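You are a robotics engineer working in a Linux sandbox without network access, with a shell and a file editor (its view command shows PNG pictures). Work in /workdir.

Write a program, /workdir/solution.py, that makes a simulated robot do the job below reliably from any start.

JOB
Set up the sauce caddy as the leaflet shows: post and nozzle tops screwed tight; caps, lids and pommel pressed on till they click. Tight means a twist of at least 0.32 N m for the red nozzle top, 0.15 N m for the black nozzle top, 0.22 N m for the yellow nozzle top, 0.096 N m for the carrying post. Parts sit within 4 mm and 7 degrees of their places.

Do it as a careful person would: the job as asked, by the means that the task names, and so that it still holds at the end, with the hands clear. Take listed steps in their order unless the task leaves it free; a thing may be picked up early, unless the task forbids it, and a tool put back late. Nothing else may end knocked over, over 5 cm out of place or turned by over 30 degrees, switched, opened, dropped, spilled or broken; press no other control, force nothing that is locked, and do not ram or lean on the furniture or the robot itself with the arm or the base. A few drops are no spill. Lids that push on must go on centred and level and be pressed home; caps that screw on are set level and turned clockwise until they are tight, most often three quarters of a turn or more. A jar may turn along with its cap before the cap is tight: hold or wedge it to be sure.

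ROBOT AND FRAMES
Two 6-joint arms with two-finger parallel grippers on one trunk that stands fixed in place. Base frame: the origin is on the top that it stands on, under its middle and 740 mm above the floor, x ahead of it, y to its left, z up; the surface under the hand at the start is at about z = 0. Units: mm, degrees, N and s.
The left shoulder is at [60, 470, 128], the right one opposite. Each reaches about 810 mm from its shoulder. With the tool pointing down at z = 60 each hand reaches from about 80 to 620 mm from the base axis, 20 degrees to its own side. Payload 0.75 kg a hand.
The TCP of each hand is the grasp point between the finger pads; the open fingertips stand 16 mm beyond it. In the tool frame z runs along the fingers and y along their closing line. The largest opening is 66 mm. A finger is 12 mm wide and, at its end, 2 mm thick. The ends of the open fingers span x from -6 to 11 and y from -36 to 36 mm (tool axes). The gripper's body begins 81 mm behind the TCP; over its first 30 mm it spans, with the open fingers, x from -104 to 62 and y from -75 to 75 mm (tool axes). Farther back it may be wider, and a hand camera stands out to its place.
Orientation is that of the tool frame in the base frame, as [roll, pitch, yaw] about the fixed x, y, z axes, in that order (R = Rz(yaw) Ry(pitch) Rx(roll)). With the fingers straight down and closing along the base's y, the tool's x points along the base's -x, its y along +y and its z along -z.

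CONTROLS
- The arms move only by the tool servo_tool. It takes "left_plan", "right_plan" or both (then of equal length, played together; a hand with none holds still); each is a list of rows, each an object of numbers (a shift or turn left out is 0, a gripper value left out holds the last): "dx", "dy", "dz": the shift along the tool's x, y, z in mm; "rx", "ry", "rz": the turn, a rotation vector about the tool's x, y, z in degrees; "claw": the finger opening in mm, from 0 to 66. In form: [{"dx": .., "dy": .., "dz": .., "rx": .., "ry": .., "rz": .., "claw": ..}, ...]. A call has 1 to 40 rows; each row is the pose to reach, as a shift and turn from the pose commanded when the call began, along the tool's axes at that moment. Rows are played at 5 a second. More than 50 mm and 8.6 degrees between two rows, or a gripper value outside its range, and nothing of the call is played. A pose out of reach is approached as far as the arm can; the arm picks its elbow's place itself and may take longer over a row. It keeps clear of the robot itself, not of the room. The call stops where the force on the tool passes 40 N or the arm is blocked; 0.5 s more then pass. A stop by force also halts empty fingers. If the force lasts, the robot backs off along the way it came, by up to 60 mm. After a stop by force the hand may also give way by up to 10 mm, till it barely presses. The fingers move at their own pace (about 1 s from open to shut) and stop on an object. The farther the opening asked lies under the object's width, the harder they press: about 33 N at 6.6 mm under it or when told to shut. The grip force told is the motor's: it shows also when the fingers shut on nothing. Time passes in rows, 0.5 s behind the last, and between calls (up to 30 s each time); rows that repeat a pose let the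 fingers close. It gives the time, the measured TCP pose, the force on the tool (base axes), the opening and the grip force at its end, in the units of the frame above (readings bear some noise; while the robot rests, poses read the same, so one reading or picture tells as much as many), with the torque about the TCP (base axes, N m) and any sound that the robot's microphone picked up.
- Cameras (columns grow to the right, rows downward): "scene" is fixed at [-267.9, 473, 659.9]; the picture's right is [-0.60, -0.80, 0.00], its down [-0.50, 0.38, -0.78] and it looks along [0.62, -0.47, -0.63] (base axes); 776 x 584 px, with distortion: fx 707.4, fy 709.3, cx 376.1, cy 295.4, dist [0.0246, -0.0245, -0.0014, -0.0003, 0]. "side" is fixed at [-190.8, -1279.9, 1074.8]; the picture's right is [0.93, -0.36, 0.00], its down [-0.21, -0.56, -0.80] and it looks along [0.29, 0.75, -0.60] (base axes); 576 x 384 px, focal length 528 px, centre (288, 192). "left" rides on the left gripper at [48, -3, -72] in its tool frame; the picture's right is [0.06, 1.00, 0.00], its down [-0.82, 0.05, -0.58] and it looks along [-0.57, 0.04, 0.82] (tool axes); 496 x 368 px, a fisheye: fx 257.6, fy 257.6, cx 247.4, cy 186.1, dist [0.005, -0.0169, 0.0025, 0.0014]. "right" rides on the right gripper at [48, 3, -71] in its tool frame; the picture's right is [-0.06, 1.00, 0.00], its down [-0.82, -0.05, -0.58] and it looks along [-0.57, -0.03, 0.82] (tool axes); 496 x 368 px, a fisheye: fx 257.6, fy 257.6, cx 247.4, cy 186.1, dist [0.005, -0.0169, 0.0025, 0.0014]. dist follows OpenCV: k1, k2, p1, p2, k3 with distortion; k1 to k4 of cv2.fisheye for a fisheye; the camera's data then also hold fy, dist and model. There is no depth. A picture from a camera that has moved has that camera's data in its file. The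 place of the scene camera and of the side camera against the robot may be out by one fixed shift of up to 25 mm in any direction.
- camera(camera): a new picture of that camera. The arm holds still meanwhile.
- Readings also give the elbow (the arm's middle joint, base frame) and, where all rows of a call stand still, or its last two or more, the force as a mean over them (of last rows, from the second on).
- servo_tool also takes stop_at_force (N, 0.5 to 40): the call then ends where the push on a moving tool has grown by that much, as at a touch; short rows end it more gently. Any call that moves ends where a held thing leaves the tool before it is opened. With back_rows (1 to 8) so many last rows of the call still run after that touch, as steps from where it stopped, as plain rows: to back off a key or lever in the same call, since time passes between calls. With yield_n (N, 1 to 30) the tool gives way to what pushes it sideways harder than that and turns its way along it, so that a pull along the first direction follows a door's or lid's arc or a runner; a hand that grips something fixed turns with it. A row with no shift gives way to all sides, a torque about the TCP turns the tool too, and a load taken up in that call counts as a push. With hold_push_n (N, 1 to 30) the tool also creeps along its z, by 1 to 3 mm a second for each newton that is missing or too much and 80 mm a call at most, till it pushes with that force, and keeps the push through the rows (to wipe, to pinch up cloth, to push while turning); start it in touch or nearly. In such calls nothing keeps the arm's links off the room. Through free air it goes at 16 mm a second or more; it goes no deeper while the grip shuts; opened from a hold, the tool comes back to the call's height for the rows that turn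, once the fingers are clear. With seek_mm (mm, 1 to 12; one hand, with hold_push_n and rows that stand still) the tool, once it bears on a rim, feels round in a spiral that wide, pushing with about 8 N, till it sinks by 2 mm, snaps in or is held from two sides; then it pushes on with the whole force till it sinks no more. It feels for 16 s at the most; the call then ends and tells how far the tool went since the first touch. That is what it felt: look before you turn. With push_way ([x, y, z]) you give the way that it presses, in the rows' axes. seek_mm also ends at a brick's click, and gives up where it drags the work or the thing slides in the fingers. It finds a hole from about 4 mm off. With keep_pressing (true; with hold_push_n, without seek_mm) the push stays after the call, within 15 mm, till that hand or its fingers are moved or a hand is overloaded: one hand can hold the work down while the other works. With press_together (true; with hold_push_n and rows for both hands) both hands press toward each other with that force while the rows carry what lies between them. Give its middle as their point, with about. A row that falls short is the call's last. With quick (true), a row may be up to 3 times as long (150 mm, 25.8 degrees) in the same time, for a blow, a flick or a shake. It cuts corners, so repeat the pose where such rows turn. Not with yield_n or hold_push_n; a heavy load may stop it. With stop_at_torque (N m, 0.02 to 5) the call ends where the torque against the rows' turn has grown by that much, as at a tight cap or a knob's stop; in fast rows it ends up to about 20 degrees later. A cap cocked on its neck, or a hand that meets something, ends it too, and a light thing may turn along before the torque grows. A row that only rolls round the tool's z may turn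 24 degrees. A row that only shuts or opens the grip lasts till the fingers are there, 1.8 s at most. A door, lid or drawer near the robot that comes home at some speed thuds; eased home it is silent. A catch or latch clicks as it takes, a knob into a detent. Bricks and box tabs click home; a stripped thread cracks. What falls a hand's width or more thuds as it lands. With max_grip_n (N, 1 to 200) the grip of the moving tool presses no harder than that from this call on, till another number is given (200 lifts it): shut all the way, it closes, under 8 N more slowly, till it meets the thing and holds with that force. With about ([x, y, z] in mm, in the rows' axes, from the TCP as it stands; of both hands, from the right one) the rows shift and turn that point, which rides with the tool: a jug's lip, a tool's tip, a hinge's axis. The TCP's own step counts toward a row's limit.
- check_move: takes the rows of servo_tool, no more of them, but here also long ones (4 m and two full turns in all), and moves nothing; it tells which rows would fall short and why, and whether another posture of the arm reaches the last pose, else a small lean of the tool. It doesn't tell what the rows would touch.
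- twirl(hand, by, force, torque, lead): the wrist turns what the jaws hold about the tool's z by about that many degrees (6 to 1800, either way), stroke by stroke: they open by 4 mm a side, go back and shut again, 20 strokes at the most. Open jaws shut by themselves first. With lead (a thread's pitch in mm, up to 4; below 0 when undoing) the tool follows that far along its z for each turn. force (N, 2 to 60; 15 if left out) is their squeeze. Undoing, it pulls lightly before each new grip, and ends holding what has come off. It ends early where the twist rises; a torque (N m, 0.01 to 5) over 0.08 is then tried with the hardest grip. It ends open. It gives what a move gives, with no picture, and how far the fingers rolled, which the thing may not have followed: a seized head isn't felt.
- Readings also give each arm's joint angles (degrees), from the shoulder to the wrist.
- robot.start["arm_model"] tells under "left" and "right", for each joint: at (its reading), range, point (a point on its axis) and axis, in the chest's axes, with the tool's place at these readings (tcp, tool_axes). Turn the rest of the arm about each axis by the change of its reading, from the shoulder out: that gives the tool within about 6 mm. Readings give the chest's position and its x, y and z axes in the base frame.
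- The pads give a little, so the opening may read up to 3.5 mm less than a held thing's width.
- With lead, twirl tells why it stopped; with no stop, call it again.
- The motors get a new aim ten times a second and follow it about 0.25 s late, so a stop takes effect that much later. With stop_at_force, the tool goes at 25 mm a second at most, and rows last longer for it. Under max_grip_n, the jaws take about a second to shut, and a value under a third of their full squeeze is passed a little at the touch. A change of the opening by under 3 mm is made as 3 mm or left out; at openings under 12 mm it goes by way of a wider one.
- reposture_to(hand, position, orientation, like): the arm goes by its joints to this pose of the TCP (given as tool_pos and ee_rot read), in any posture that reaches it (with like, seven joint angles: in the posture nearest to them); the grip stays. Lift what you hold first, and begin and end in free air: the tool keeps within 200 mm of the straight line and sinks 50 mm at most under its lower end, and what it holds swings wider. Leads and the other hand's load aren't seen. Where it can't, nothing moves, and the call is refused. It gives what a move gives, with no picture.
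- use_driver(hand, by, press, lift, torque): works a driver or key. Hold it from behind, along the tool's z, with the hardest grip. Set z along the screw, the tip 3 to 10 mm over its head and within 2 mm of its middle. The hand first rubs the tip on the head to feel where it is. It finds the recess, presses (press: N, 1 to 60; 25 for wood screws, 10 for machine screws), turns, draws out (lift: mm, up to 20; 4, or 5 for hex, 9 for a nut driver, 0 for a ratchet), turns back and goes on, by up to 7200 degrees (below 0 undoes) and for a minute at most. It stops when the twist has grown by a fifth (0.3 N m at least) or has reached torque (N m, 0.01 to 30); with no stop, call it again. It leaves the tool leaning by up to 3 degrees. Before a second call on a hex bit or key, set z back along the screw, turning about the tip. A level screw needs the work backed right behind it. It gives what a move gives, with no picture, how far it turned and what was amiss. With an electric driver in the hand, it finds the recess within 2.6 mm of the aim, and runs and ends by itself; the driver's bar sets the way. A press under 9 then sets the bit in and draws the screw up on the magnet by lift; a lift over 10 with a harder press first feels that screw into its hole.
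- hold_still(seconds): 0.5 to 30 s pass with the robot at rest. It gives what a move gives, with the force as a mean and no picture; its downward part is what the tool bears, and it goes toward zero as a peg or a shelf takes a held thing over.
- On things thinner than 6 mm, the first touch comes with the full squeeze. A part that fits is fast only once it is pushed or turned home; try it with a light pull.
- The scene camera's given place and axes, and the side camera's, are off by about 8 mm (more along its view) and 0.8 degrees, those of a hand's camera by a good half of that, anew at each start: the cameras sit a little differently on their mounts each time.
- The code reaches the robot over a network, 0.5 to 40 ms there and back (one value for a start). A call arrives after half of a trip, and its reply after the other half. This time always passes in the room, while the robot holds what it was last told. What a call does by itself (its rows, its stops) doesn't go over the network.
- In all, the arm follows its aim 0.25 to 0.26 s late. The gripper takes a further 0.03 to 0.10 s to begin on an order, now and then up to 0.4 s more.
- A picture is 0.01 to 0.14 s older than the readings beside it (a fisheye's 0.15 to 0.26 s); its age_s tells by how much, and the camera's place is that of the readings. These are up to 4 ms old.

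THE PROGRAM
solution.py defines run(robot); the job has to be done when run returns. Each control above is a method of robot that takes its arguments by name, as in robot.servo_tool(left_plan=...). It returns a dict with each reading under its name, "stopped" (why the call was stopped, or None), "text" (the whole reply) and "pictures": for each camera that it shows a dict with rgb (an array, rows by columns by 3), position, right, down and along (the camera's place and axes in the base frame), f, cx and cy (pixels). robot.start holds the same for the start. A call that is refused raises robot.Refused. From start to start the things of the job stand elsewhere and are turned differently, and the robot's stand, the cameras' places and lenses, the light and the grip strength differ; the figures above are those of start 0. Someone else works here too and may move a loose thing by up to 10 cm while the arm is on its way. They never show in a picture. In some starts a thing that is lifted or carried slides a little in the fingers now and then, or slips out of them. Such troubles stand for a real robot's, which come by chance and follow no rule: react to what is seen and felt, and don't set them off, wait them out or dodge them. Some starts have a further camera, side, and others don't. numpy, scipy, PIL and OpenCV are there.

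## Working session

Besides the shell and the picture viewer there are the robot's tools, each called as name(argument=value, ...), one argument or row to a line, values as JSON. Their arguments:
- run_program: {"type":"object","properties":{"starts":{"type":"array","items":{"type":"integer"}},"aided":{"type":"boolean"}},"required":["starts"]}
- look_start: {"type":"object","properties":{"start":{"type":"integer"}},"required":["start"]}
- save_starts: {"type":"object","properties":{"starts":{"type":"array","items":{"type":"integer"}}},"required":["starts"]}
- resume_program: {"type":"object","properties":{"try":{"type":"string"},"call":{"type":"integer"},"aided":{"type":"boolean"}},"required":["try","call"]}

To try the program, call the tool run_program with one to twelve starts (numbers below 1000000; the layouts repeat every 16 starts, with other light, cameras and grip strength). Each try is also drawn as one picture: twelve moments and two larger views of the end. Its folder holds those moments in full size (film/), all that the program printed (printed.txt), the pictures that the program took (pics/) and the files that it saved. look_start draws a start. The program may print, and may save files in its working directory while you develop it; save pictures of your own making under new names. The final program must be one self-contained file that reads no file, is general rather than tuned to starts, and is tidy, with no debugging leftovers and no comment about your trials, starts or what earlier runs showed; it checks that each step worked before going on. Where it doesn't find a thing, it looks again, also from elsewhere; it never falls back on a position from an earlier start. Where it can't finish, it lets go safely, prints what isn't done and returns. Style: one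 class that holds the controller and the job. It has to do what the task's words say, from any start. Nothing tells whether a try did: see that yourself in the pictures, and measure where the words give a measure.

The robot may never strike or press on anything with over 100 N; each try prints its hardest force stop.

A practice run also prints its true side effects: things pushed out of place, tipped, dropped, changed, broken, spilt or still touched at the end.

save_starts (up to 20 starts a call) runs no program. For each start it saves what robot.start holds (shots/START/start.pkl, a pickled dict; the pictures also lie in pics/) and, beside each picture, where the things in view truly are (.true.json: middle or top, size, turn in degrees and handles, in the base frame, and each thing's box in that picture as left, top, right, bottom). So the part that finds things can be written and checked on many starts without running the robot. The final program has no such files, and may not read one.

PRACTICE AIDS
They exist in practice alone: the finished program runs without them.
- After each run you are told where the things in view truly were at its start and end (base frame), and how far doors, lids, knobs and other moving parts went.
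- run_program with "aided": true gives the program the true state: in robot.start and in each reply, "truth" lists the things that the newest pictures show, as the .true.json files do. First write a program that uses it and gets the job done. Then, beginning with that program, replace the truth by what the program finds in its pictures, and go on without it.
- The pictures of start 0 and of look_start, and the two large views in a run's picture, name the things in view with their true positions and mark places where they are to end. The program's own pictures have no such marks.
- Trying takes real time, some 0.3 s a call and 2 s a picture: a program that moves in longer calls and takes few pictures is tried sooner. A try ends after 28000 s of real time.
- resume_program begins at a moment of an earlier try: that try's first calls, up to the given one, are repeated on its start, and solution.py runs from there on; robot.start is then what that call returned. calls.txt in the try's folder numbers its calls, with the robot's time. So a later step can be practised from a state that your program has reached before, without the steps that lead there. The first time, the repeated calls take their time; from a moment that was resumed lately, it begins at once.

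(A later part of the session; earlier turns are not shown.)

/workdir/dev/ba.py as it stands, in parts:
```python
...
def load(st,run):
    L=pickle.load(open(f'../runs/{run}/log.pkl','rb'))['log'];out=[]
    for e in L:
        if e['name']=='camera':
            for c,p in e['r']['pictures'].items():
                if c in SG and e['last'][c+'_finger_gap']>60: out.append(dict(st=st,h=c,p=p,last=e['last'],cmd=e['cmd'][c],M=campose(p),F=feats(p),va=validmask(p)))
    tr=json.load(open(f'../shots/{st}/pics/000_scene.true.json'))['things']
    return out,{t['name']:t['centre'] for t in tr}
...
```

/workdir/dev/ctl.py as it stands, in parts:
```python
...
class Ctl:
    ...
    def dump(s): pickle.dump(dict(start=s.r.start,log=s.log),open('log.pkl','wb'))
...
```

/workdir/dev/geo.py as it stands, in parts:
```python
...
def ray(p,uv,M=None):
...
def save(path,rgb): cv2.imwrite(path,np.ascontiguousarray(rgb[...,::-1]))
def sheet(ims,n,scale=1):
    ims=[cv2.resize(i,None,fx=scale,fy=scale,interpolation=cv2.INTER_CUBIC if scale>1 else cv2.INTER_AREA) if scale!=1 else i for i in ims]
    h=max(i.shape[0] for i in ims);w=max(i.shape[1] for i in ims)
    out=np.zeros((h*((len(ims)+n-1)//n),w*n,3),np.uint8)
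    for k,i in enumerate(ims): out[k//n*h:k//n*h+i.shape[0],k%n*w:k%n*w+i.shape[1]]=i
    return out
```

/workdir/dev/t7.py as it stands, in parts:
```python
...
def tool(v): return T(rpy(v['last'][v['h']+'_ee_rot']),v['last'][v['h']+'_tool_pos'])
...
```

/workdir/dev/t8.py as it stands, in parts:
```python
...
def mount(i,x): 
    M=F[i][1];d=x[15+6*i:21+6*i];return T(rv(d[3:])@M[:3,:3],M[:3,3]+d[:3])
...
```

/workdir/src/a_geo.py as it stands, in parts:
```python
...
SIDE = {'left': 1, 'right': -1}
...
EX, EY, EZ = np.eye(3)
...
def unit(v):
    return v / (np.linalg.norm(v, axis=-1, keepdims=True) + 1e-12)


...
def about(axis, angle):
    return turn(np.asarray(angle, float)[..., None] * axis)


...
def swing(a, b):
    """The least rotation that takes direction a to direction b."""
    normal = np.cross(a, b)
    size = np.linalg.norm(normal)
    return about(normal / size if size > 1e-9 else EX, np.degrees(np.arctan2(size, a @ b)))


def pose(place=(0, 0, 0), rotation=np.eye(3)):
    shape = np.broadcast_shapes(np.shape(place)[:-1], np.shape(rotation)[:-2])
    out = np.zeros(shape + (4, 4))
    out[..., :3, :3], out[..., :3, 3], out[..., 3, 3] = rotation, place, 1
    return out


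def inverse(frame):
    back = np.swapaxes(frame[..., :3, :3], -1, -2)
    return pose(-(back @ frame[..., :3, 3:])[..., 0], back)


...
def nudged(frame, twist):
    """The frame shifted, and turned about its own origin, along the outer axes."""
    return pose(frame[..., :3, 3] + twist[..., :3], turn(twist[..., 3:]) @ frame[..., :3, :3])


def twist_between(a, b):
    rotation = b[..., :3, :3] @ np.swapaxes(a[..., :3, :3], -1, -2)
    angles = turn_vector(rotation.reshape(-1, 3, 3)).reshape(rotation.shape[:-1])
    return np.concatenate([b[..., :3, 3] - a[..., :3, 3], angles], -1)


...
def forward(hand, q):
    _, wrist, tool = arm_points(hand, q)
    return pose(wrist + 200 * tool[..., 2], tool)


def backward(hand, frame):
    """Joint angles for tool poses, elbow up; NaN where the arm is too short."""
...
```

View /workdir/runs/009_start7/film.png

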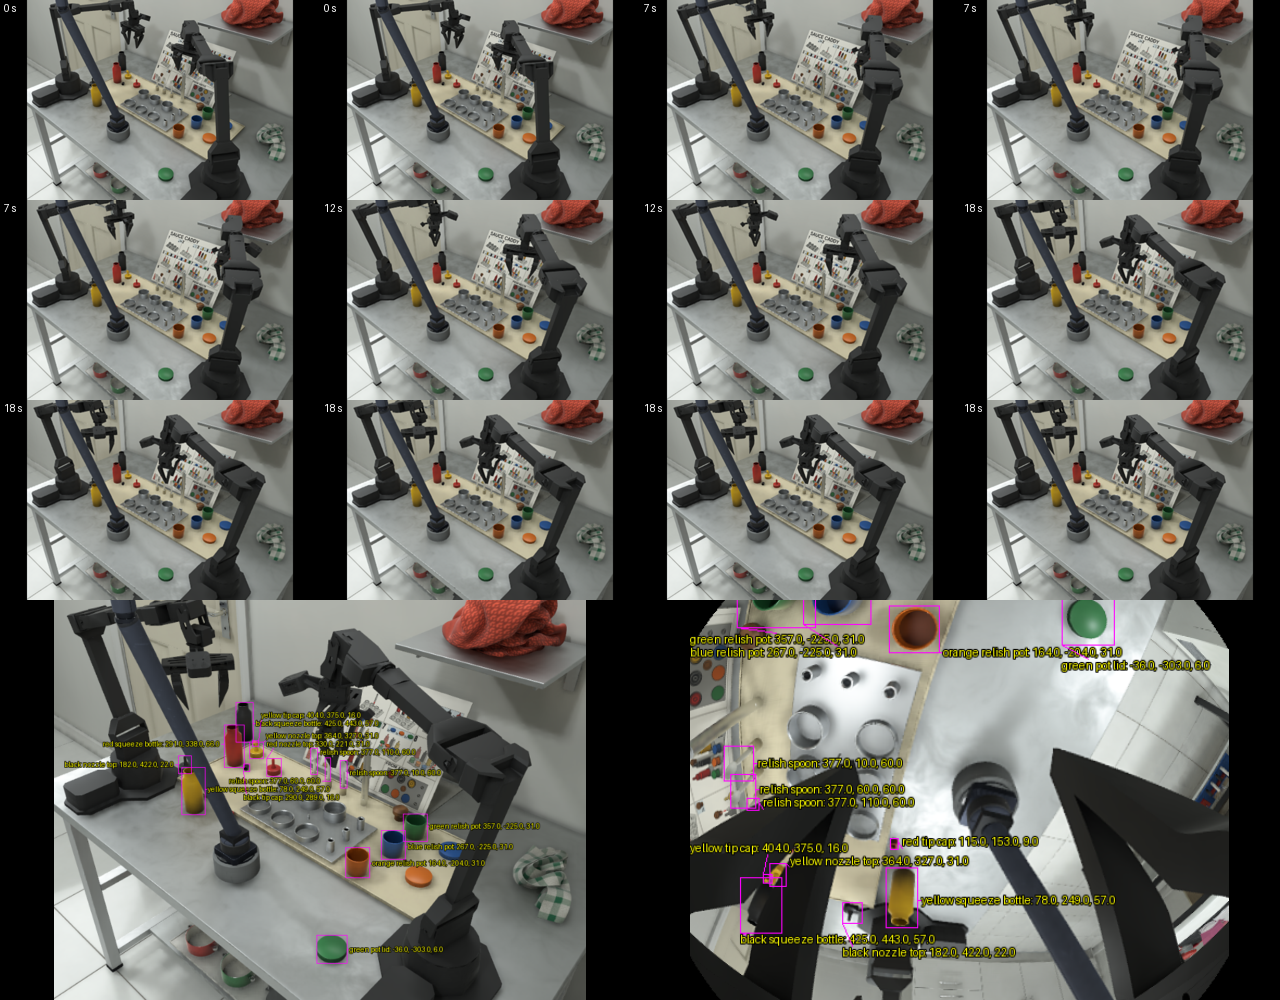

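```bash
cd /workdir/dev; rm -f ../tmp/a.png; python3 - <<'E'
from geo import *
ims=[]
for st in range(16):
    S=pickle.load(open(f'../shots/{st}/start.pkl','rb'));p=S['pictures']['scene']
    print(st,np.round(p['position']),np.round(p['along'],2),'side' in S['pictures'],S['left_tool_pos'],S['right_tool_pos'],S['right_ee_rot'])
    ims.append(p['rgb'])
save('../tmp/a.png',sheet(ims,4,.62))
E
```

```text
0 [-268.  473.  660.] [ 0.62 -0.47 -0.63] True [296.4, 193.8, 285.7] [332.4, -118.9, 252.2] [-179.3, -0.6, -179.7]
1 [378. 631. 827.] [-0.12 -0.57 -0.81] True [366.9, 198.5, 221.3] [339.1, -98.3, 249.9] [-179.2, -0.5, -179.7]
2 [ 330. -781. 1238.] [-0.05  0.51 -0.86] True [370.6, 191.7, 220.7] [336.3, -104.7, 251.5] [-179.3, -0.8, -179.7]
3 [ 368. -169. 1077.] [-0.07  0.16 -0.98] True [334.7, 111.3, 220.3] [319.1, -150.9, 221.3] [-179.3, -0.5, -179.8]
4 [-179.  428.  852.] [ 0.53 -0.35 -0.77] True [371.1, 188.8, 220.4] [335.0, -110.7, 220.1] [-179.2, -0.4, -179.8]
5 [474. 494. 823.] [-0.19 -0.51 -0.84] True [337.6, 100.7, 220.1] [324.8, -139.3, 252.5] [-179.4, -0.5, -179.7]
6 [490. 709. 673.] [-0.23 -0.71 -0.66] True [333.0, 114.1, 220.5] [323.1, -140.8, 221.1] [-179.3, -0.6, -179.7]
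7 [-574. -719.  795.] [ 0.61  0.55 -0.57] True [353.3, 266.4, 243.9] [342.9, -85.8, 219.9] [-179.2, -0.5, 179.9]
8 [463. 501. 862.] [-0.16 -0.47 -0.86] True [326.4, 132.6, 221.0] [314.4, -159.0, 244.1] [-179.4, -0.5, -179.6]
9 [562. 547. 873.] [-0.33 -0.43 -0.84] True [352.7, 223.3, 221.3] [342.1, -87.3, 219.9] [-179.2, -0.5, -179.8]
10 [461. 744. 625.] [-0.28 -0.73 -0.62] True [285.8, 209.4, 299.9] [348.5, -59.0, 222.7] [-179.4, -0.3, 180.0]
11 [ 553.  277. 1032.] [-0.26 -0.16 -0.95] True [270.8, 228.8, 330.1] [288.9, -4.9, 219.7] [-179.1, -0.5, -179.8]
12 [607. 719. 714.] [-0.3  -0.64 -0.7 ] True [367.2, 198.4, 220.6] [344.1, -78.2, 220.7] [-179.3, -0.5, -179.9]
13 [493. 588. 844.] [-0.24 -0.52 -0.82] True [324.3, 138.7, 257.4] [328.9, -126.3, 220.7] [-179.3, -0.7, -179.8]
14 [  -4. -496.  926.] [ 0.24  0.47 -0.85] True [361.9, 207.3, 220.9] [286.5, -35.9, 219.6] [-179.2, -0.5, -179.8]
15 [-151. -410.  934.] [ 0.41  0.42 -0.81] True [367.4, 198.7, 251.7] [395.9, -470.9, 246.6] [179.9, -0.8, 180.0]
```

View /workdir/tmp/a.png

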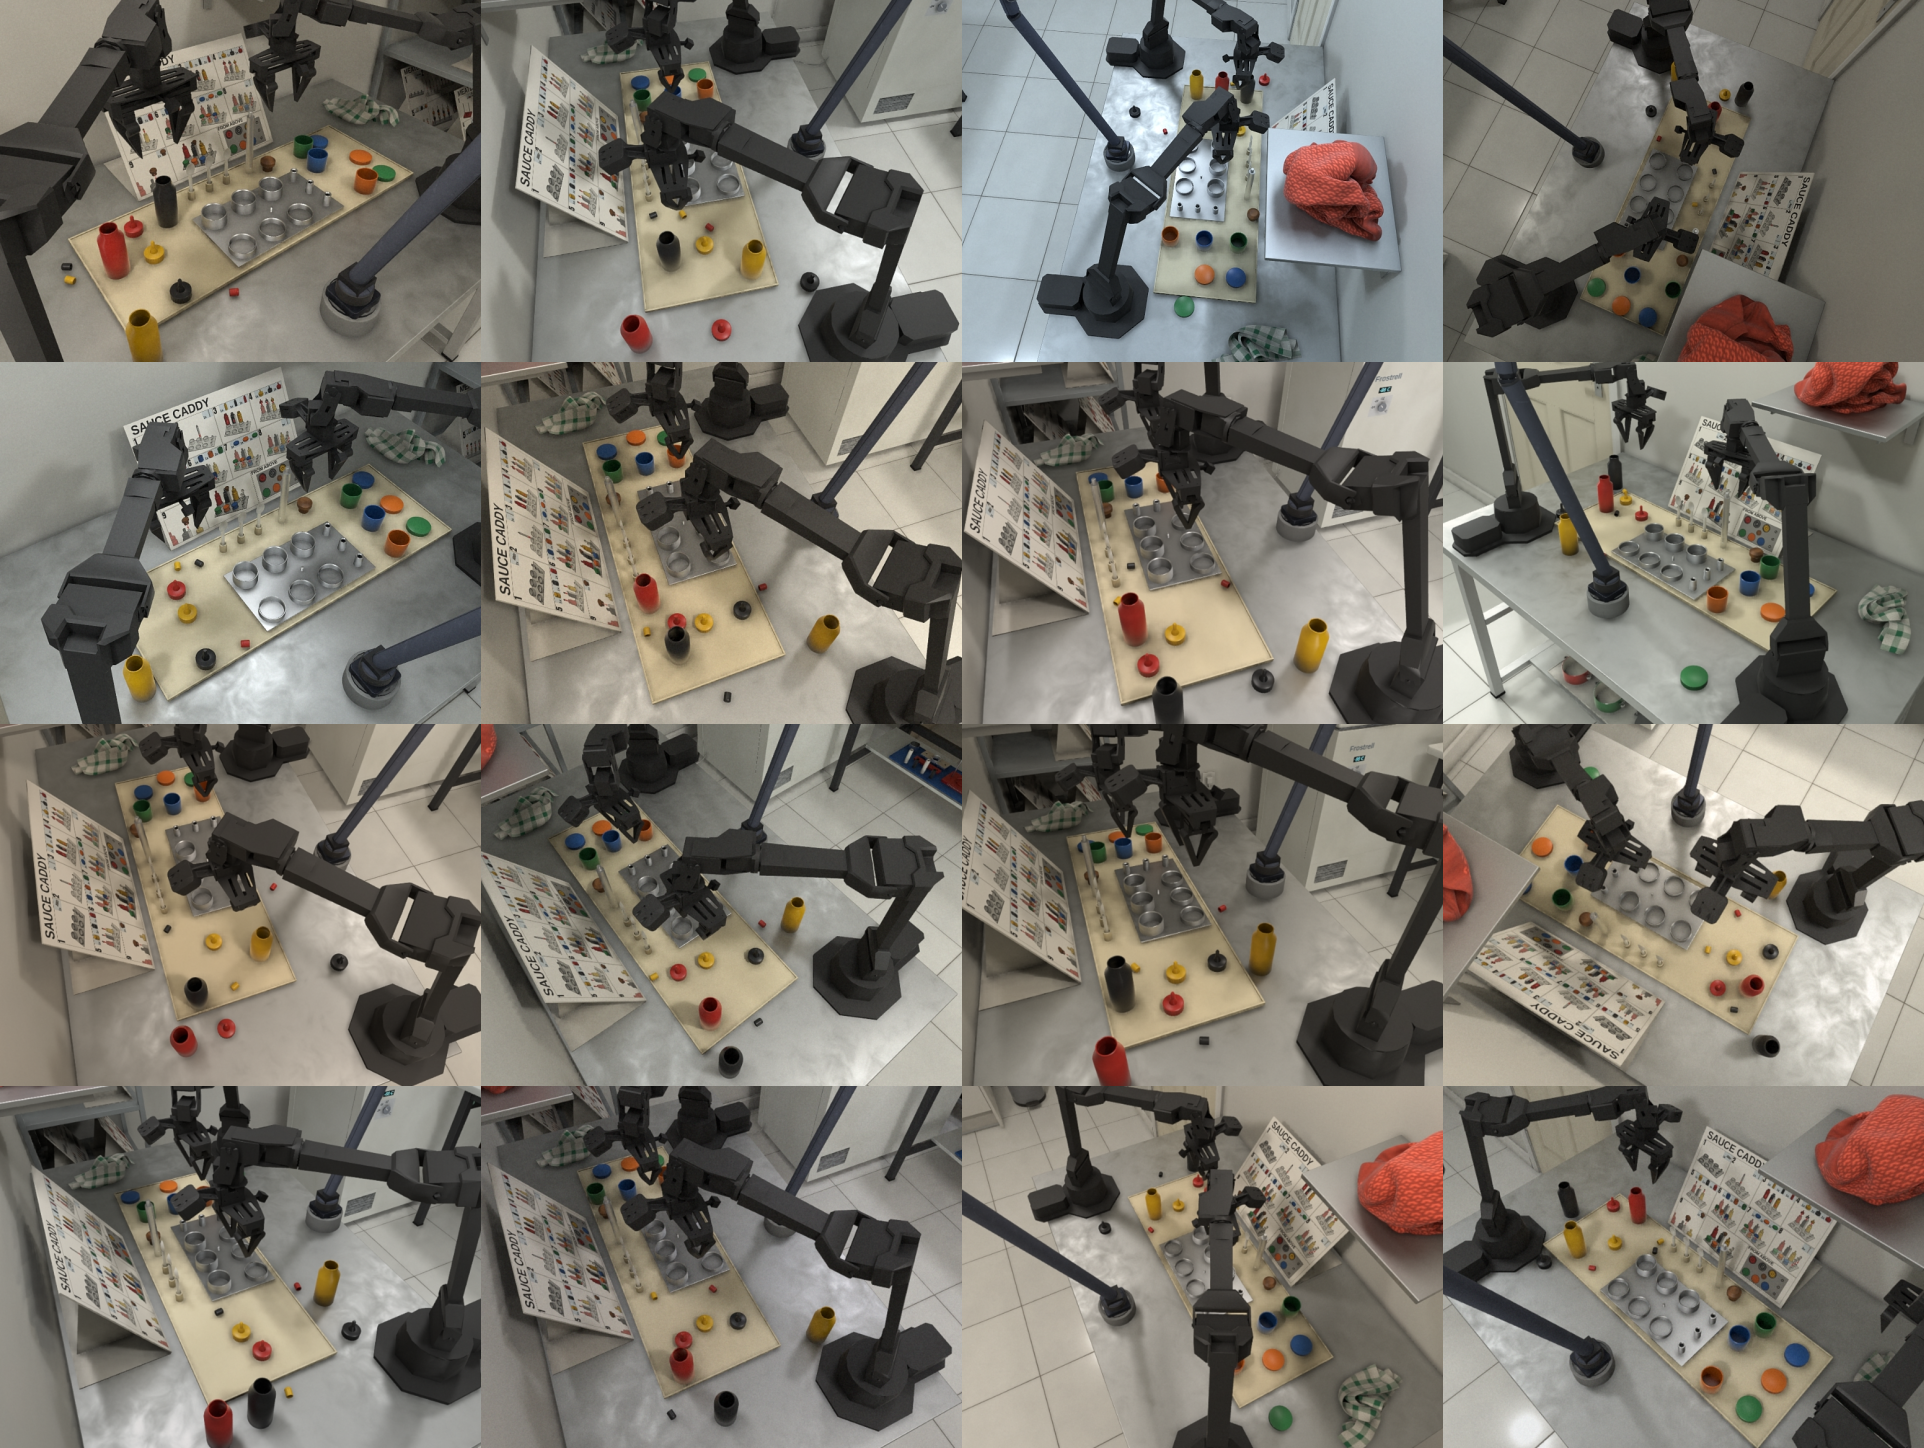

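```bash
cd /workdir/dev; cat > studs.py <<'E'
STUD={0:(277,-55),1:(277,-55),2:(277,-55),3:(277,-55),4:(277,-55),10:(277,-55),5:(327,-105),8:(327,-105),6:(327,-55),7:(227,-5),15:(227,-5),9:(277,-5),14:(277,-5),11:(277,45),12:(327,-5),13:(291,-69)}
E
python3 - <<'E'
from geo import *
from studs import STUD
P={st:pickle.load(open(f'../shots/{st}/start.pkl','rb'))['pictures']['scene'] for st in range(16)}
def tri(obs,rel=1):
    A=np.zeros((3,3));b=np.zeros(3);R=[]
    for st,uv in obs.items():
        d=ray(P[st],uv);o=np.array(P[st]['position'])-rel*np.r_[STUD[st],0];Q=np.eye(3)-np.outer(d,d);A+=Q;b+=Q@o;R.append((Q,o))
    X=np.linalg.solve(A,b);return X.round(),[round(np.linalg.norm(Q@(X-o))) for Q,o in R]
print('shelf FL',tri({2:(490,208),3:(413,400),7:(498,58),11:(155,234),14:(531,131),15:(508,119)}))
print('shelf FR',tri({2:(489,418),7:(708,119)}))
print('leaf TL',tri({2:(598,127),3:(597,279),7:(410,87),11:(302,548),14:(506,55),15:(427,66),1:(55,305)}))
print('leaf TR',tri({7:(611,150),1:(79,71)}))
print('leaf BL',tri({3:(477,279),11:(358,452),1:(237,389)}))
print('pole',tri({2:(253,242),7:(265,352)},0),tri({2:(81,19),7:(102,29)},0))
E
```

```text
shelf FL (array([149., -93., 432.]), [7, 20, 2, 19, 8, 11])
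shelf FR (array([ 156., -393.,  421.]), [2, 2])
leaf TL (array([352., 212., 264.]), [31, 32, 20, 27, 7, 8, 21])
leaf TR (array([ 360., -189.,  252.]), [3, 3])
leaf BL (array([217., 183., -66.]), [15, 18, 7])
pole (array([ 4., 27., 57.]), [2, 2]) (array([-160.,   24.,  566.]), [4, 4])
```

```bash
cd /workdir/src
cat > b_vision.py <<'E'
from a_geo import *
# ---------------------------------------------------------------- shapes

CIRCLE = about(EZ, np.arange(0, 360, 9.0))[..., 0]


def lathe(*profile):
    """Corners of a convex body of revolution, from (radius, height) pairs."""
    return np.vstack([radius * CIRCLE + height * EZ for radius, height in profile])


def block(low, high):
    return np.array(np.meshgrid(*zip(low, high)), float).reshape(3, -1).T


TRAY = block((-99.9, -386.2, 0), (190.1, 394.6, 10.6))
PLATE = block((-84.4, -146.8, 9), (84.5, 156.1, 12))
TRAY_FLOOR, PLATE_TOP = 9.0, 12.0

# Outline of the +y finger as its camera sees it, with the jaws shut: start, end, samples.
FINGER_EDGES = [((15.29, 17.61, -20), (8.44, 2.56, 14.2), 16),
                ((3.38, 0.0, 15.74), (0.07, 0.0, 15.64), 6),
                ((-2.54, 0.22, 12.97), (-25.58, 6.67, -50), 24)]
FINGER_BODY = [np.array([(8, 1.5, 17), (5, 0, 16), (-1.6, 0, 16), (-30, 7.5, -62), (-30, 30, -62),
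                         (20, 28, -44), (20, 5, -44)], float),
               block((-30, 7.5, -75), (30, 32, -44))]


# ---------------------------------------------------------------- pictures

def project(view, points):
    """Pixels of points in a fisheye view."""
    c = (points - view.camera[:3, 3]) @ view.camera[:3, :3]
    radius = np.hypot(c[..., 0], c[..., 1]) + 1e-9
    angle = np.arctan2(radius, c[..., 2])
    bent = angle * np.polyval(view.lens, np.minimum(angle, 1.4) ** 2)
    return view.centre + view.focus * c[..., :2] * (bent / radius)[..., None]


def sample(image, pixels, smooth=False):
    """Values of an image at pixels; zero outside of it."""
    flat = pixels.reshape(-1, 2).astype(np.float32)
    grid = np.resize(flat, (len(flat) // 1000 + 1, 1000, 2))
    values = cv2.remap(image, grid, None, cv2.INTER_LINEAR if smooth else cv2.INTER_NEAREST)
    return values.ravel()[:len(flat)].reshape(pixels.shape[:-1])


def outline(view, corners, step=3.0):
    """Points on the outline of a convex body, about step pixels apart, and their tangents."""
    rays = unit(corners - view.camera[:3, 3])
    below = (rays[:, 2] < -0.02).all()
    frame = swing(EZ, unit(np.array([1e-3, 0, -1])) if below else unit(rays.mean(0)))
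    local = rays @ frame
    if local[:, 2].min() < 0.015:
        return np.zeros((0, 3)), np.zeros((0, 3))
    flat = (1000 * local[:, :2] / local[:, 2:]).astype(np.float32)
    first = cv2.convexHull(flat, returnPoints=False)[:, 0]
    second = np.roll(first, -1)
    lengths = np.linalg.norm(rays[first] - rays[second], axis=1) * view.focus[0]
    ends = np.cumsum(lengths)
    along = np.arange(step / 2, ends[-1], step)
    side = np.searchsorted(ends, along)
    a, b = corners[first[side]], corners[second[side]]
    share = 1 - (ends[side] - along) / lengths[side]
    near, far = (np.linalg.norm(end - view.camera[:3, 3], axis=1) for end in (a, b))
    share = share * near / (share * near + (1 - share) * far)
    return a + (b - a) * share[:, None], unit(b - a)


def silhouette(view, bodies, grow=0):
    """Mask of the pixels that convex bodies cover."""
    mask = np.zeros(view.rgb.shape[:2], np.uint8)
    for corners in bodies:
        points = outline(view, corners, 2.0)[0]
        points = points[unit(points - view.camera[:3, 3]) @ view.camera[:3, 2] > -0.3]
        if len(points) > 2:
            cv2.fillPoly(mask, [np.round(16 * project(view, points)).astype(np.int32)], 1, shift=4)
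    return cv2.dilate(mask, np.ones((2 * grow + 1,) * 2, np.uint8))


def find_edges(view, points, tangents, image, usable, reach, contrast):
    """Looks across an outline for the place where the image falls off.

    Gives the points whose edge was found, how far outside it lies in pixels, and by how many
    pixels a shift of the point would move it outward.
    """
    if not len(points):
        return np.zeros((0, 3)), np.zeros(0), np.zeros((0, 3))
    pixels = project(view, points)
    slopes = np.stack([project(view, points + 0.05 * e) - pixels for e in np.eye(3)], -1) / 0.05
    normals = unit((slopes @ tangents[..., None])[..., 0])[:, ::-1] * [1, -1]
    steps = np.arange(-reach - 2, reach + 2.01, 0.5)
    across = pixels[:, None] + steps[:, None] * normals[:, None]
    kernel = np.array([[1, 1, 1, 0.6, 0, -0.6, -1, -1, -1]]) / 3.6
    fall = cv2.filter2D(sample(image, across, True), -1, kernel)[:, 4:-4]
    seen = sample(usable, across) > 0
    fall, steps = fall * (seen[:, :-8] & seen[:, 8:]), steps[4:-4]
    peak = np.zeros_like(fall, bool)
    peak[:, 1:-1] = (fall[:, 1:-1] >= fall[:, :-2]) & (fall[:, 1:-1] >= fall[:, 2:])
    best = np.argmax(peak * fall * np.exp(-0.35 * (steps / reach) ** 2), 1).clip(1, len(steps) - 2)
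    rows = np.arange(len(best))
    a, b, c = (fall[rows, best + k] for k in (-1, 0, 1))
    offsets = steps[best] + 0.25 * np.clip((a - c) / (a - 2 * b + c - 1e-9), -2, 2)
    found = peak[rows, best] & (b > contrast) & (a > 0) & (c > 0)
    return points[found], offsets[found], (normals[:, None] @ slopes)[found, 0]


def edge_equations(edges, pivot, spread):
    """Robust normal equations for the twist about pivot that lays outlines on their edges."""
    points, offsets, slopes = (np.concatenate(column) for column in zip(*edges))
    jacobian = np.hstack([slopes, np.radians(np.cross(points - pivot, slopes))])
    trust = 1 / (1 + (offsets / spread) ** 2) ** 2
    weighted = jacobian.T * trust / spread ** 2
    return weighted @ jacobian, weighted @ offsets, int((abs(offsets) < 1).sum())


def channel(view, mix):
    return cv2.GaussianBlur(view.rgb.astype(np.float32) @ np.float32(mix), (0, 0), 0.5)


YELLOWNESS, DARKNESS = np.array([0.5, 0.5, -1]), np.array([-1, -1, -1]) / 6


def finger_outline(gap):
    points, tangents = [], []
    for side in (1, -1):
        for start, end, count in FINGER_EDGES:
            points.append((np.linspace(start, end, count) + gap / 2 * EY) * [1, side, 1])
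            tangents.append(np.tile(unit(np.subtract(start, end)) * [side, 1, side], (count, 1)))
    return np.vstack(points), np.vstack(tangents)


def finger_bodies(gap):
    return [(corners + gap / 2 * EY) * [1, side, 1] for corners in FINGER_BODY for side in (1, -1)]


def fit_mount(view, mount):
    """Camera pose in the tool frame, and its information, from the outline of the fingers."""
    view = SimpleNamespace(**{**vars(view), 'camera': mount})
    dark, usable = channel(view, DARKNESS), np.ones(view.rgb.shape[:2], np.uint8)
    points, tangents = finger_outline(view.gap)
    along = unit(project(view, points + tangents) - project(view, points))
    outward = 4 * along[:, ::-1] * [1, -1]
    shifts = np.mgrid[-20:20.1:1.5, -20:20.1:1.5, -15:15.1:3].reshape(3, -1).T @ mount[:3, :3].T
    pixels = project(view, points - shifts[:, None])
    fall = sample(dark, pixels - outward) - sample(dark, pixels + outward)
    view.camera = pose(shifts[np.clip(fall, -10, 25).sum(1).argmax()]) @ mount
    prior = np.diag(1 / np.array([8, 8, 8, 0.4, 0.4, 0.4]) ** 2)
    for reach in (10, 8, 6, 4, 3, 3):
        edges = [find_edges(view, points, -tangents, dark, usable, reach, 10)]
        weight, pull, _ = edge_equations(edges, view.camera[:3, 3], reach / 4)
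        pull = -pull + prior @ twist_between(view.camera, mount)
        view.camera = nudged(view.camera, np.linalg.solve(weight + prior, pull))
    return view.camera, weight


def search_tray(view):
    """The level shift of the camera that lays the tray's pattern best on the picture."""
    cell, reach = 5.0, 30
    x, y = np.meshgrid(np.arange(-300, 400, cell), np.arange(-600, 600, cell), indexing='ij')
    pixels = project(view, np.stack([x, y, np.full_like(x, TRAY_FLOOR)], -1))
    tint = channel(view, YELLOWNESS) / (channel(view, -2 * DARKNESS) + 30)
    seen = sample(view.free, pixels) > 0
    tint = sample(tint, pixels)
    tint = np.clip(tint, *np.percentile(tint[seen], [15, 92]))
    tint = (tint - tint[seen].mean()) * seen
    inside = [(x > b[0, 0]) & (x < b[-1, 0]) & (y > b[0, 1]) & (y < b[-1, 1]) for b in (TRAY, PLATE)]
    pattern = np.float32(inside[0] & ~inside[1])[reach:-reach, reach:-reach]
    match = cv2.matchTemplate(np.float32(tint), pattern, cv2.TM_CCORR)
    return -cell * np.append(np.array(np.unravel_index(match.argmax(), match.shape)) - reach, 0)


def fit_camera(view, usable, prior, reaches):
    """Moves the view's camera till tray and plate lie on their edges.

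    Gives the information that the edges hold on its pose, and how many of them agree.
    """
    yellow, start = channel(view, YELLOWNESS), view.camera
    for reach in reaches:
        edges = [find_edges(view, *outline(view, body, 4.0), sign * yellow, usable, reach, 7)
                 for body, sign in ((TRAY, 1), (PLATE, -1))]
        weight, pull, agree = edge_equations(edges, view.camera[:3, 3], reach / 4)
        pull = -pull + prior @ twist_between(view.camera, start)
        view.camera = nudged(view.camera, np.linalg.solve(weight + prior, pull))
    return weight, agree
E
cat > ../dev/u1.py <<'E'
import sys,pickle,glob,time;sys.path.insert(0,'/workdir/src')
from b_vision import *
from geo import save,sheet
from studs import STUD
np.set_printoptions(suppress=True,linewidth=170,precision=1)
def rd(r,h): return pose(r[h+'_tool_pos'],Rotation.from_euler('xyz',r[h+'_ee_rot'],degrees=True).as_matrix())
def mk(p,r,h):
    cam=pose(p['position'],Rotation.from_matrix(np.array([p['right'],p['down'],p['along']]).T).as_matrix())
    return SimpleNamespace(rgb=p['rgb'],camera=cam,focus=np.array([p['f'],p['fy']]),centre=np.array([p['cx'],p['cy']]),lens=np.r_[p['dist'][::-1],1],gap=r[h+'_finger_gap'],tool=rd(r,h))
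def dots(v,X,k=1.3,im=None,col=(255,0,255)):
    if im is None: im=cv2.resize(v.rgb,None,fx=k,fy=k,interpolation=cv2.INTER_CUBIC)
    for u in (project(v,X)+.5)*k-.5:
        if abs(u).max()<5000: cv2.circle(im,(int(u[0]*16),int(u[1]*16)),8,col,-1,cv2.LINE_AA,4)
    return im
if __name__=='__main__':
  ims=[]
  for st in range(8):
    D=pickle.load(open(f'../runs/009_start{st}/log.pkl','rb'))
    for h in SIDE:
        V=[mk(e['r']['pictures'][h],e['last'],h) for e in D['log'] if e['name']=='camera' and h in e['r']['pictures']]
        X=inverse(V[0].tool)@V[0].camera;t=time.time()
        m,W=fit_mount(V[0],X);m2,_=fit_mount(V[3],X)
        out=[]
        for v in V:
            v.camera=m;v.free=1-silhouette(v,finger_bodies(v.gap),3)
            yy,xx=np.indices(v.free.shape);v.free[np.hypot(xx-v.centre[0],yy-v.centre[1])>265]=0;v.free[:2]=v.free[-2:]=0;v.free[:,:2]=v.free[:,-2:]=0
            v.camera=pose([-280,30,0])@v.tool@m;c0=v.camera
            s=search_tray(v);v.camera=pose(s)@v.camera
            w,n=fit_camera(v,v.free,np.diag(1/np.array([30,30,8,3,3,3.])**2),(25,25,20,20,15,15,10,10,7,5,4,3,3))
            out.append((n,(np.array([280,-30])-twist_between(c0,v.camera)[:2]-STUD[st]).round().astype(int).tolist()))
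        print(st,h[0],twist_between(X,m),abs(twist_between(m,m2)).max().round(1),out,round(time.time()-t,1))
        if st in(2,3,7): v=V[0];im=dots(v,np.vstack([outline(v,b,5)[0] for b in(TRAY,PLATE)]));im[cv2.resize(v.free,im.shape[1::-1])==0]//=2;im[cv2.resize(v.free,im.shape[1::-1])==0,2]+=90;ims.append(im)
  save('../tmp/a.png',sheet(ims,3))
E
cd ../dev; rm -f ../tmp/a.png; python3 u1.py
```

```text
0 l [ 1.1  3.1 -1.7 -0.   0.  -0. ] 1.5 [(220, [5, 10]), (92, [-15, 9]), (106, [3, 8]), (174, [16, 1]), (204, [14, 3]), (170, [5, -7]), (122, [5, -9])] 0.4
0 r [ 0.8  2.9  3.3  0.   0.  -0. ] 8.2 [(246, [5, -4]), (99, [5, -5]), (139, [8, -4]), (194, [4, 2]), (211, [9, 1]), (204, [3, -1]), (127, [2, 0])] 0.3
1 l [ 0.6 -1.2 -0.1 -0.  -0.   0. ] 2.6 [(213, [-2, 4]), (82, [-3, 1]), (91, [-5, 1]), (175, [4, 3]), (199, [7, 4]), (173, [5, 6]), (134, [4, 5])] 0.3
1 r [-0.4  2.7 -0.6 -0.   0.  -0. ] 5.5 [(244, [2, -1]), (100, [8, -2]), (141, [10, 2]), (190, [-1, 2]), (202, [6, 1]), (218, [0, -7]), (141, [-1, -6])] 0.3
2 l [ 9.3 -2.8 -1.3  0.   0.   0. ] 8.6 [(214, [-9, -1]), (59, [-2, -11]), (97, [-4, -6]), (174, [0, 2]), (193, [-2, 1]), (174, [2, 1]), (132, [-1, -1])] 0.3
2 r [ 2.3  4.   0.3 -0.  -0.   0. ] 7.7 [(232, [1, 1]), (95, [5, 0]), (130, [11, 2]), (192, [-2, 5]), (192, [7, 4]), (203, [-5, -2]), (152, [-6, -2])] 0.3
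3 l [ 0.6 -1.4 -0.1  0.   0.  -0. ] 2.1 [(237, [-5, 4]), (92, [-5, -2]), (117, [-3, 0]), (187, [3, 7]), (200, [2, 8]), (162, [9, 8]), (138, [-3, 6])] 0.3
3 r [-2.9 -0.1 -4.  -0.1  0.   0. ] 1.5 [(241, [3, 5]), (96, [10, 1]), (150, [8, 9]), (198, [3, 6]), (194, [7, 7]), (163, [8, 0]), (105, [4, -22])] 0.4
4 l [ 2.5 -2.9  0.4  0.   0.  -0. ] 6.1 [(217, [2, -6]), (83, [1, 1]), (113, [6, -7]), (184, [3, -6]), (207, [0, -7]), (170, [-1, 1]), (136, [-8, -1])] 0.3
4 r [-1.5 -1.8 -3.3  0.  -0.   0. ] 1.0 [(239, [0, 1]), (93, [3, 3]), (161, [2, 5]), (202, [2, 4]), (213, [4, 5]), (158, [3, 1]), (103, [-2, 1])] 0.3
5 l [ 0.7 -2.5 -0.4  0.   0.   0. ] 7.6 [(194, [7, 3]), (72, [-6, 6]), (112, [11, 4]), (222, [2, -3]), (253, [3, -1]), (177, [-8, 3]), (113, [-12, 0])] 0.3
5 r [-7.1  5.5 -2.7  0.  -0.  -0. ] 5.9 [(243, [0, 0]), (137, [1, -4]), (136, [1, -1]), (237, [1, 4]), (249, [0, 5]), (192, [-14, 0]), (112, [-13, 2])] 0.3
6 l [-2.3  0.2  1.1 -0.1 -0.   0. ] 3.8 [(218, [1, -5]), (40, [48, -8]), (113, [5, -5]), (139, [8, -45]), (245, [-5, -2]), (168, [-10, 6]), (39, [-194, 110])] 0.3
6 r [-3.6 -0.7 -2.2  0.  -0.  -0. ] 2.0 [(238, [2, -6]), (95, [-1, 1]), (135, [2, -4]), (238, [8, -1]), (250, [9, -1]), (181, [-4, 2]), (101, [5, -1])] 0.3
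7 l [ 1.8 -0.8  0.8  0.1  0.1 -0. ] 4.1 [(185, [5, 2]), (93, [6, 2]), (91, [4, 3]), (200, [4, 2]), (185, [-12, 16]), (195, [2, 6]), (139, [7, 9])] 0.3
7 r [-2.4  3.5  1.1 -0.  -0.   0. ] 2.8 [(212, [1, 5]), (103, [5, 3]), (108, [4, 4]), (198, [1, 6]), (188, [1, 4]), (190, [0, 5]), (189, [-1, 6])] 0.3
```

```bash
cd /workdir/dev; sed -i 's/find_edges(view, points, -tangents, dark/find_edges(view, points, tangents, dark/' ../src/b_vision.py; rm -f ../tmp/a.png; python3 u1.py | cut -c1-200
```

```text
0 l [ 5.3 -2.1 -5.8  0.  -0.5 -0.5] 0.1 [(216, [0, 5]), (92, [-11, 4]), (106, [2, 2]), (174, [9, 2]), (209, [7, 3]), (176, [5, 0]), (124, [5, -2])] 0.3
0 r [ 5.2 -0.8 -8.4 -0.1 -0.3  0.6] 0.0 [(242, [1, -8]), (94, [1, -1]), (139, [3, -4]), (193, [3, -3]), (206, [8, -5]), (204, [9, -2]), (123, [8, -2])] 0.3
1 l [-0.7 -0.2 -9.3 -0.4  0.1 -0.2] 0.1 [(206, [0, 5]), (81, [-7, 4]), (91, [-2, 6]), (174, [6, 2]), (199, [8, 3]), (161, [4, 5]), (122, [4, 4])] 0.3
1 r [ 1.6  0.4 -4.8 -0.2  0.4  0.3] 0.0 [(245, [1, -3]), (101, [6, 0]), (141, [7, 2]), (193, [-2, -1]), (204, [6, -2]), (219, [3, -7]), (138, [2, -6])] 0.3
2 l [ 5.7 -2.9 -6.   0.1  0.4 -0.1] 0.1 [(203, [-6, 0]), (59, [-2, -7]), (97, [-1, -4]), (175, [2, -1]), (190, [1, -2]), (168, [0, -1]), (125, [-4, -3])] 0.3
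2 r [ 7.1 -0.3 -5.4  0.1 -0.1  0.1] 0.0 [(233, [-3, -3]), (98, [1, 4]), (130, [5, 2]), (192, [-2, -1]), (197, [6, -3]), (209, [1, -3]), (149, [0, -3])] 0.3
3 l [-5.2 -2.1  3.1 -0.3  0.   0.1] 0.1 [(235, [1, 4]), (92, [-4, 4]), (117, [3, 2]), (191, [4, 2]), (200, [5, 3]), (166, [4, 6]), (130, [-8, 3])] 0.3
3 r [-3.  -0.7  3.9 -0.3 -0.1  0.5] 0.1 [(250, [3, 5]), (101, [9, 1]), (155, [7, 8]), (215, [4, 5]), (198, [7, 6]), (176, [8, 1]), (114, [2, 3])] 0.3
4 l [ 3.5 -1.6  1.1 -0.4  0.3  0.1] 0.1 [(219, [0, -5]), (83, [-1, 0]), (113, [4, -6]), (185, [4, -4]), (211, [1, -5]), (171, [0, 1]), (143, [-6, -1])] 0.3
4 r [-1.6 -1.9  2.1 -0.1 -0.1  0.5] 0.0 [(245, [0, 2]), (99, [3, 2]), (166, [2, 5]), (212, [2, 4]), (217, [3, 5]), (166, [3, 1]), (110, [-2, 2])] 0.3
5 l [ 5.  -0.  -4.2 -0.2 -0.1 -0.6] 0.1 [(196, [3, 5]), (72, [-14, 2]), (114, [7, 7]), (224, [4, 1]), (254, [5, 4]), (180, [-3, 2]), (114, [-7, 1])] 0.3
5 r [-5.6  3.4 -6.8  0.1  0.2  0.4] 0.1 [(245, [-1, -2]), (137, [-1, -2]), (137, [0, -3]), (235, [3, 2]), (249, [2, 3]), (186, [-11, 1]), (113, [-9, 1])] 0.3
6 l [-0.4  2.6  2.4  0.2 -0.3 -0. ] 0.1 [(211, [-1, -3]), (41, [47, -9]), (117, [3, -3]), (140, [11, -43]), (246, [-3, 0]), (168, [-8, 4]), (39, [-193, 110])] 0.3
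6 r [-5.5 -0.3  0.9  0.3 -0.2  0.2] 0.1 [(236, [4, -6]), (94, [0, 0]), (137, [4, -4]), (236, [8, 1]), (250, [9, 0]), (186, [-6, 2]), (101, [1, 0])] 0.3
7 l [ 0.8 -0.6  2.8 -0.1 -0.2 -0.3] 0.1 [(189, [6, 2]), (93, [6, 3]), (93, [4, 4]), (199, [5, 1]), (183, [-11, 15]), (194, [2, 5]), (139, [7, 8])] 0.3
7 r [-0.8  1.9  6.9 -0.3 -0.4 -0.1] 0.1 [(222, [0, 4]), (107, [3, 3]), (108, [2, 4]), (207, [0, 4]), (203, [0, 3]), (193, [2, 4]), (190, [1, 5])] 0.3
```

```bash
cd /workdir/src; cat > c_sense.py <<'E'
from b_vision import *
# ---------------------------------------------------------------- the robot and its job

# An arm's model: joint offsets, sag at shoulder and elbow, camera mount, origin of the caddy.
MODEL_GUESS = np.array([0, -0.3, -0.6, 0, 0, 0, 0.3, 0.6, 0, 0, 0, 0, 0, 0, 280, -30, 0])
MODEL_SPREAD = np.array([0.6, 0.6, 0.6, 2, 2, 2, 0.2, 0.3, 6, 6, 6, 0.4, 0.4, 0.4, 200, 200, 3])
POSE_NOISE = np.diag(np.array([0.4, 0.4, 0.4, 0.08, 0.08, 0.08]) ** 2)
MOUNT_NOISE = np.diag(np.array([0.2, 0.2, 0.2, 0.1, 0.1, 0.15]) ** 2)


def softened(weight, noise):
    return np.linalg.solve(np.eye(6) + weight @ noise, weight)


def joint_errors(model, q):
    errors = np.broadcast_to(model[:6], q.shape).copy()
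    fore = np.sin(np.radians(q[..., 1] + q[..., 2]))
    errors[..., 1] += model[6] * (np.sin(np.radians(q[..., 1] + 11)) + fore) / 1.5
    errors[..., 2] += model[7] * fore
    return errors


class Sense:
    def __init__(self, robot):
        self.robot, self.now = robot, robot.start
        self.arms = {hand: SimpleNamespace(model=MODEL_GUESS.copy(), mount=None, fingers=None,
                                           sights=[], tweak=np.zeros(6), aim=None,
                                           way=np.zeros(6), held=None) for hand in SIDE}
        self.parts = {}

    # ------------------------------------------------------------ readings and calibration

    def reading(self, hand):
        rotation = Rotation.from_euler('xyz', self.now[hand + '_ee_rot'], degrees=True)
        return pose(self.now[hand + '_tool_pos'], rotation.as_matrix())

    def joints(self, hand):
        return backward(hand, self.reading(hand))

    def gap(self, hand):
        return self.now[hand + '_finger_gap']

    def modelled(self, hand, q, model):
        return pose(-model[14:]) @ forward(hand, q + joint_errors(model, q))

    def tool(self, hand):
        """Where the tool truly is."""
        arm = self.arms[hand]
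        return nudged(self.modelled(hand, self.joints(hand), arm.model), arm.tweak)

    def joints_for(self, hand, frames):
        """The joint readings at which the tool truly is at these poses."""
        arm = self.arms[hand]
        q = backward(hand, pose(arm.model[14:]) @ nudged(frames, -arm.tweak))
        return q - joint_errors(arm.model, q)

    def calibrate(self, hand):
        """Fits the arm's model to all camera poses that were measured so far."""
        arm = self.arms[hand]
        q, cameras, weights = (np.array(column) for column in zip(*arm.sights))
        weights = np.concatenate([weights, [arm.fingers[1]]])

        def misfit(model):
            mount = nudged(arm.mount, model[8:14])
            return np.vstack([twist_between(cameras, self.modelled(hand, q, model) @ mount),
                              twist_between(arm.fingers[0], mount)])

        prior = np.diag(1 / MODEL_SPREAD ** 2)
        for step in range(4):
            error = misfit(arm.model)
            slopes = np.stack([misfit(arm.model + 0.01 * e) - error for e in np.eye(17)], -1) / 0.01
            size = np.einsum('ni,nij,nj->n', error, weights, error)
            trust = 1 / (1 + size / 12) if step else np.ones(len(size))
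            weighted = np.swapaxes(slopes, 1, 2) @ weights * trust[:, None, None]
            pull = (weighted @ error[..., None]).sum(0)[:, 0] + prior @ (arm.model - MODEL_GUESS)
            arm.model = arm.model - np.linalg.solve((weighted @ slopes).sum(0) + prior, pull)

    def snap(self, hand):
        """A picture of a hand's camera, in the tool's frame."""
        arm = self.arms[hand]
        shot = self.robot.camera(camera=hand)['pictures'][hand]
        view = SimpleNamespace(rgb=shot['rgb'], hand=hand, gap=self.gap(hand),
                               focus=np.array([shot['f'], shot['fy']]),
                               centre=np.array([shot['cx'], shot['cy']]),
                               lens=np.append(np.flip(shot['dist']), 1))
        axes = np.array([shot['right'], shot['down'], shot['along']]).T
        camera = pose(shot['position'], Rotation.from_matrix(axes).as_matrix())
        if arm.mount is None:
            arm.mount = inverse(self.reading(hand)) @ camera
        if len(arm.sights) == 0:
            mount, weight = fit_mount(view, arm.mount)
            arm.fingers = mount, softened(weight, MOUNT_NOISE)
            arm.model[8:14] = twist_between(arm.mount, mount)
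        view.q = backward(hand, camera @ inverse(arm.mount))
        view.camera = nudged(arm.mount, arm.model[8:14])
        rows, columns = np.indices(view.rgb.shape[:2])
        rim = np.hypot(columns - view.centre[0], rows - view.centre[1]) > 262
        rim[:2] = rim[-2:] = rim[:, :2] = rim[:, -2:] = True
        view.free = np.uint8(~rim & (silhouette(view, finger_bodies(view.gap), 2) == 0))
        return view

    def place_view(self, view):
        arm = self.arms[view.hand]
        view.tool = self.modelled(view.hand, view.q, arm.model)
        view.camera = view.tool @ nudged(arm.mount, arm.model[8:14])

    def look(self, hand):
        """Takes a picture and improves the calibration with the tray and plate in it."""
        arm, view = self.arms[hand], self.snap(hand)
        self.place_view(view)
        usable = view.free
        if not arm.sights:
            view.camera = pose(search_tray(view)) @ view.camera
            spread, reaches, needed = [30, 30, 8, 3, 3, 3], (25, 25, 20, 20, 15, 15, 10, 10), 140
        elif len(arm.sights) < 4:
            spread, reaches, needed = [5, 5, 3, 1, 1, 1], (16, 16, 12, 10), 60
        else:
            spread, reaches, needed = [2, 2, 2, 0.5, 0.5, 0.5], (), 30
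        prior = np.diag(1 / np.square(spread))
        weight, view.agree = fit_camera(view, usable, prior, reaches + (7, 5, 4, 3, 3))
        arm.tweak = np.zeros(6)
        if view.agree >= needed:
            arm.sights.append((view.q, view.camera, softened(weight, POSE_NOISE)))
            self.calibrate(hand)
        self.place_view(view)
        return view
E
cat > ../dev/u2.py <<'E'
import sys,pickle,glob,time;sys.path.insert(0,'/workdir/src')
from c_sense import *
from u1 import dots,save,sheet,STUD
class Fake:
    def __init__(s,start): s.start=start
    def camera(s,camera): return s.r
def replay(run,cls=Sense):
    D=pickle.load(open(f'../runs/{run}/log.pkl','rb'));F=Fake(D['start']);c=cls(F);V={h:[] for h in SIDE}
    for e in D['log']:
        if e['name']=='camera' and e['k']['camera'] in SIDE:
            F.r=e['r'];c.now=e['last'];h=e['k']['camera'];V[h].append(c.look(h))
    for h in SIDE:
        for v in V[h]: c.place_view(v)
    return c,V
if __name__=='__main__':
  out={}
  for st in range(8):
    t=time.time();c,V=replay(f'009_start{st}');out[st]=V
    for h,a in c.arms.items():
        q,M,W=(np.array(x) for x in zip(*a.sights));e=twist_between(M,c.modelled(h,q,a.model)@nudged(a.mount,a.model[8:14]))
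        print(st,h[0],a.model[:8],a.model[14:]-[*STUD[st],0],[v.agree for v in V[h]],np.einsum('ni,nij,nj->n',e,W,e).round().astype(int),round(time.time()-t,1))
  pickle.dump(out,open('views009.pkl','wb'))
E
cd ../dev; python3 u2.py
```

```text
0 l [-0.1 -0.  -0.6 -0.2 -0.2  4.1  0.3  0.6] [2.9 1.6 0.3] [215, 93, 104, 175, 211, 179, 122] [   1    4 2486    6    1    1    1] 0.9
0 r [ 0.6  0.1 -0.5 -2.4 -0.7  1.6  0.3  0.6] [ 5.3 -3.5 -1.3] [243, 94, 139, 194, 209, 206, 125] [ 5  5 18  3  1  8  2] 0.9
1 l [ 0.5 -0.1 -0.5 -2.  -0.1  1.   0.3  0.6] [-0.6  3.4  1.2] [207, 83, 90, 175, 200, 164, 122] [ 4  4 81  9  5  4  4] 0.8
1 r [ 1.2  0.1 -0.5 -3.9 -0.9 -4.6  0.3  0.6] [ 4.1 -2.9 -0.3] [247, 101, 142, 194, 204, 218, 140] [ 6 18 15  2  3 14  1] 0.8
2 l [ 0.  -0.3 -0.3 -1.6  1.7  1.2  0.2  0.7] [-6.1  4.4  1.5] [200, 61, 17, 177, 190, 170, 126] [ 1  2 33  5  2  2] 0.8
2 r [ 1.5  0.  -0.5 -5.  -0.3 -2.2  0.3  0.6] [ 1.7 -2.8 -0.7] [233, 99, 128, 194, 198, 212, 150] [10  7 39 13  5  0  2] 0.8
3 l [ 0.5 -0.6 -0.3 -2.6 -0.9 -0.4  0.2  0.7] [2.2 4.9 2.5] [235, 92, 116, 192, 204, 170, 131] [   1    4 1200    6    7   15    5] 0.9
3 r [-0.5 -0.9 -0.3  3.  -1.4 -4.   0.2  0.7] [2.7 5.7 2.5] [247, 103, 152, 216, 200, 176, 116] [ 18  10 141   5   4   2   6] 0.9
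4 l [-0.5 -0.3 -0.5  1.7  0.7 -3.   0.3  0.6] [-1.5 -0.4  2. ] [222, 82, 110, 187, 213, 172, 144] [  3   7 701  19   5   1   3] 0.8
4 r [-0.6 -0.1 -0.4  2.   0.3 -2.2  0.2  0.7] [-0.1  1.9 -0.3] [246, 99, 169, 218, 217, 171, 111] [7 1 5 3 3 1 2] 0.8
5 l [ 0.7 -0.5 -0.4 -3.7 -1.2  1.5  0.3  0.6] [6.3 4.5 2.7] [192, 71, 115, 223, 253, 180, 113] [3 1 4 6 2 9 3] 0.8
5 r [ 0.2 -0.  -0.5 -0.4  0.8  0.9  0.4  0.6] [-2.6  0.7 -0.8] [245, 138, 138, 237, 246, 184, 111] [ 4  7 10  7  9  0  0] 0.8
6 l [ 0.5 -0.4 -0.3 -2.   0.5 -3.   0.3  0.7] [-0.7  4.5  1.6] [213, 82, 119, 249, 246, 167, 105] [ 5 10  3 12  4  3  1] 0.9
6 r [-0.3 -0.1 -0.5  1.1 -1.5  3.   0.3  0.6] [ 6.7  2.8 -0.8] [237, 96, 139, 236, 250, 186, 100] [8 1 5 3 4 1 0] 0.9
7 l [ 0.2  0.  -0.5 -0.2 -2.  -3.7  0.3  0.6] [7.5 0.6 0.7] [190, 93, 92, 200, 28, 196, 141] [ 1  4 39  3  1  2] 0.8
7 r [-0.3 -0.2 -0.5  1.5  0.4 -2.4  0.3  0.6] [-1.6  1.6  0.1] [222, 107, 108, 212, 206, 193, 187] [ 1  3 13  1 19  1  4] 0.8
```

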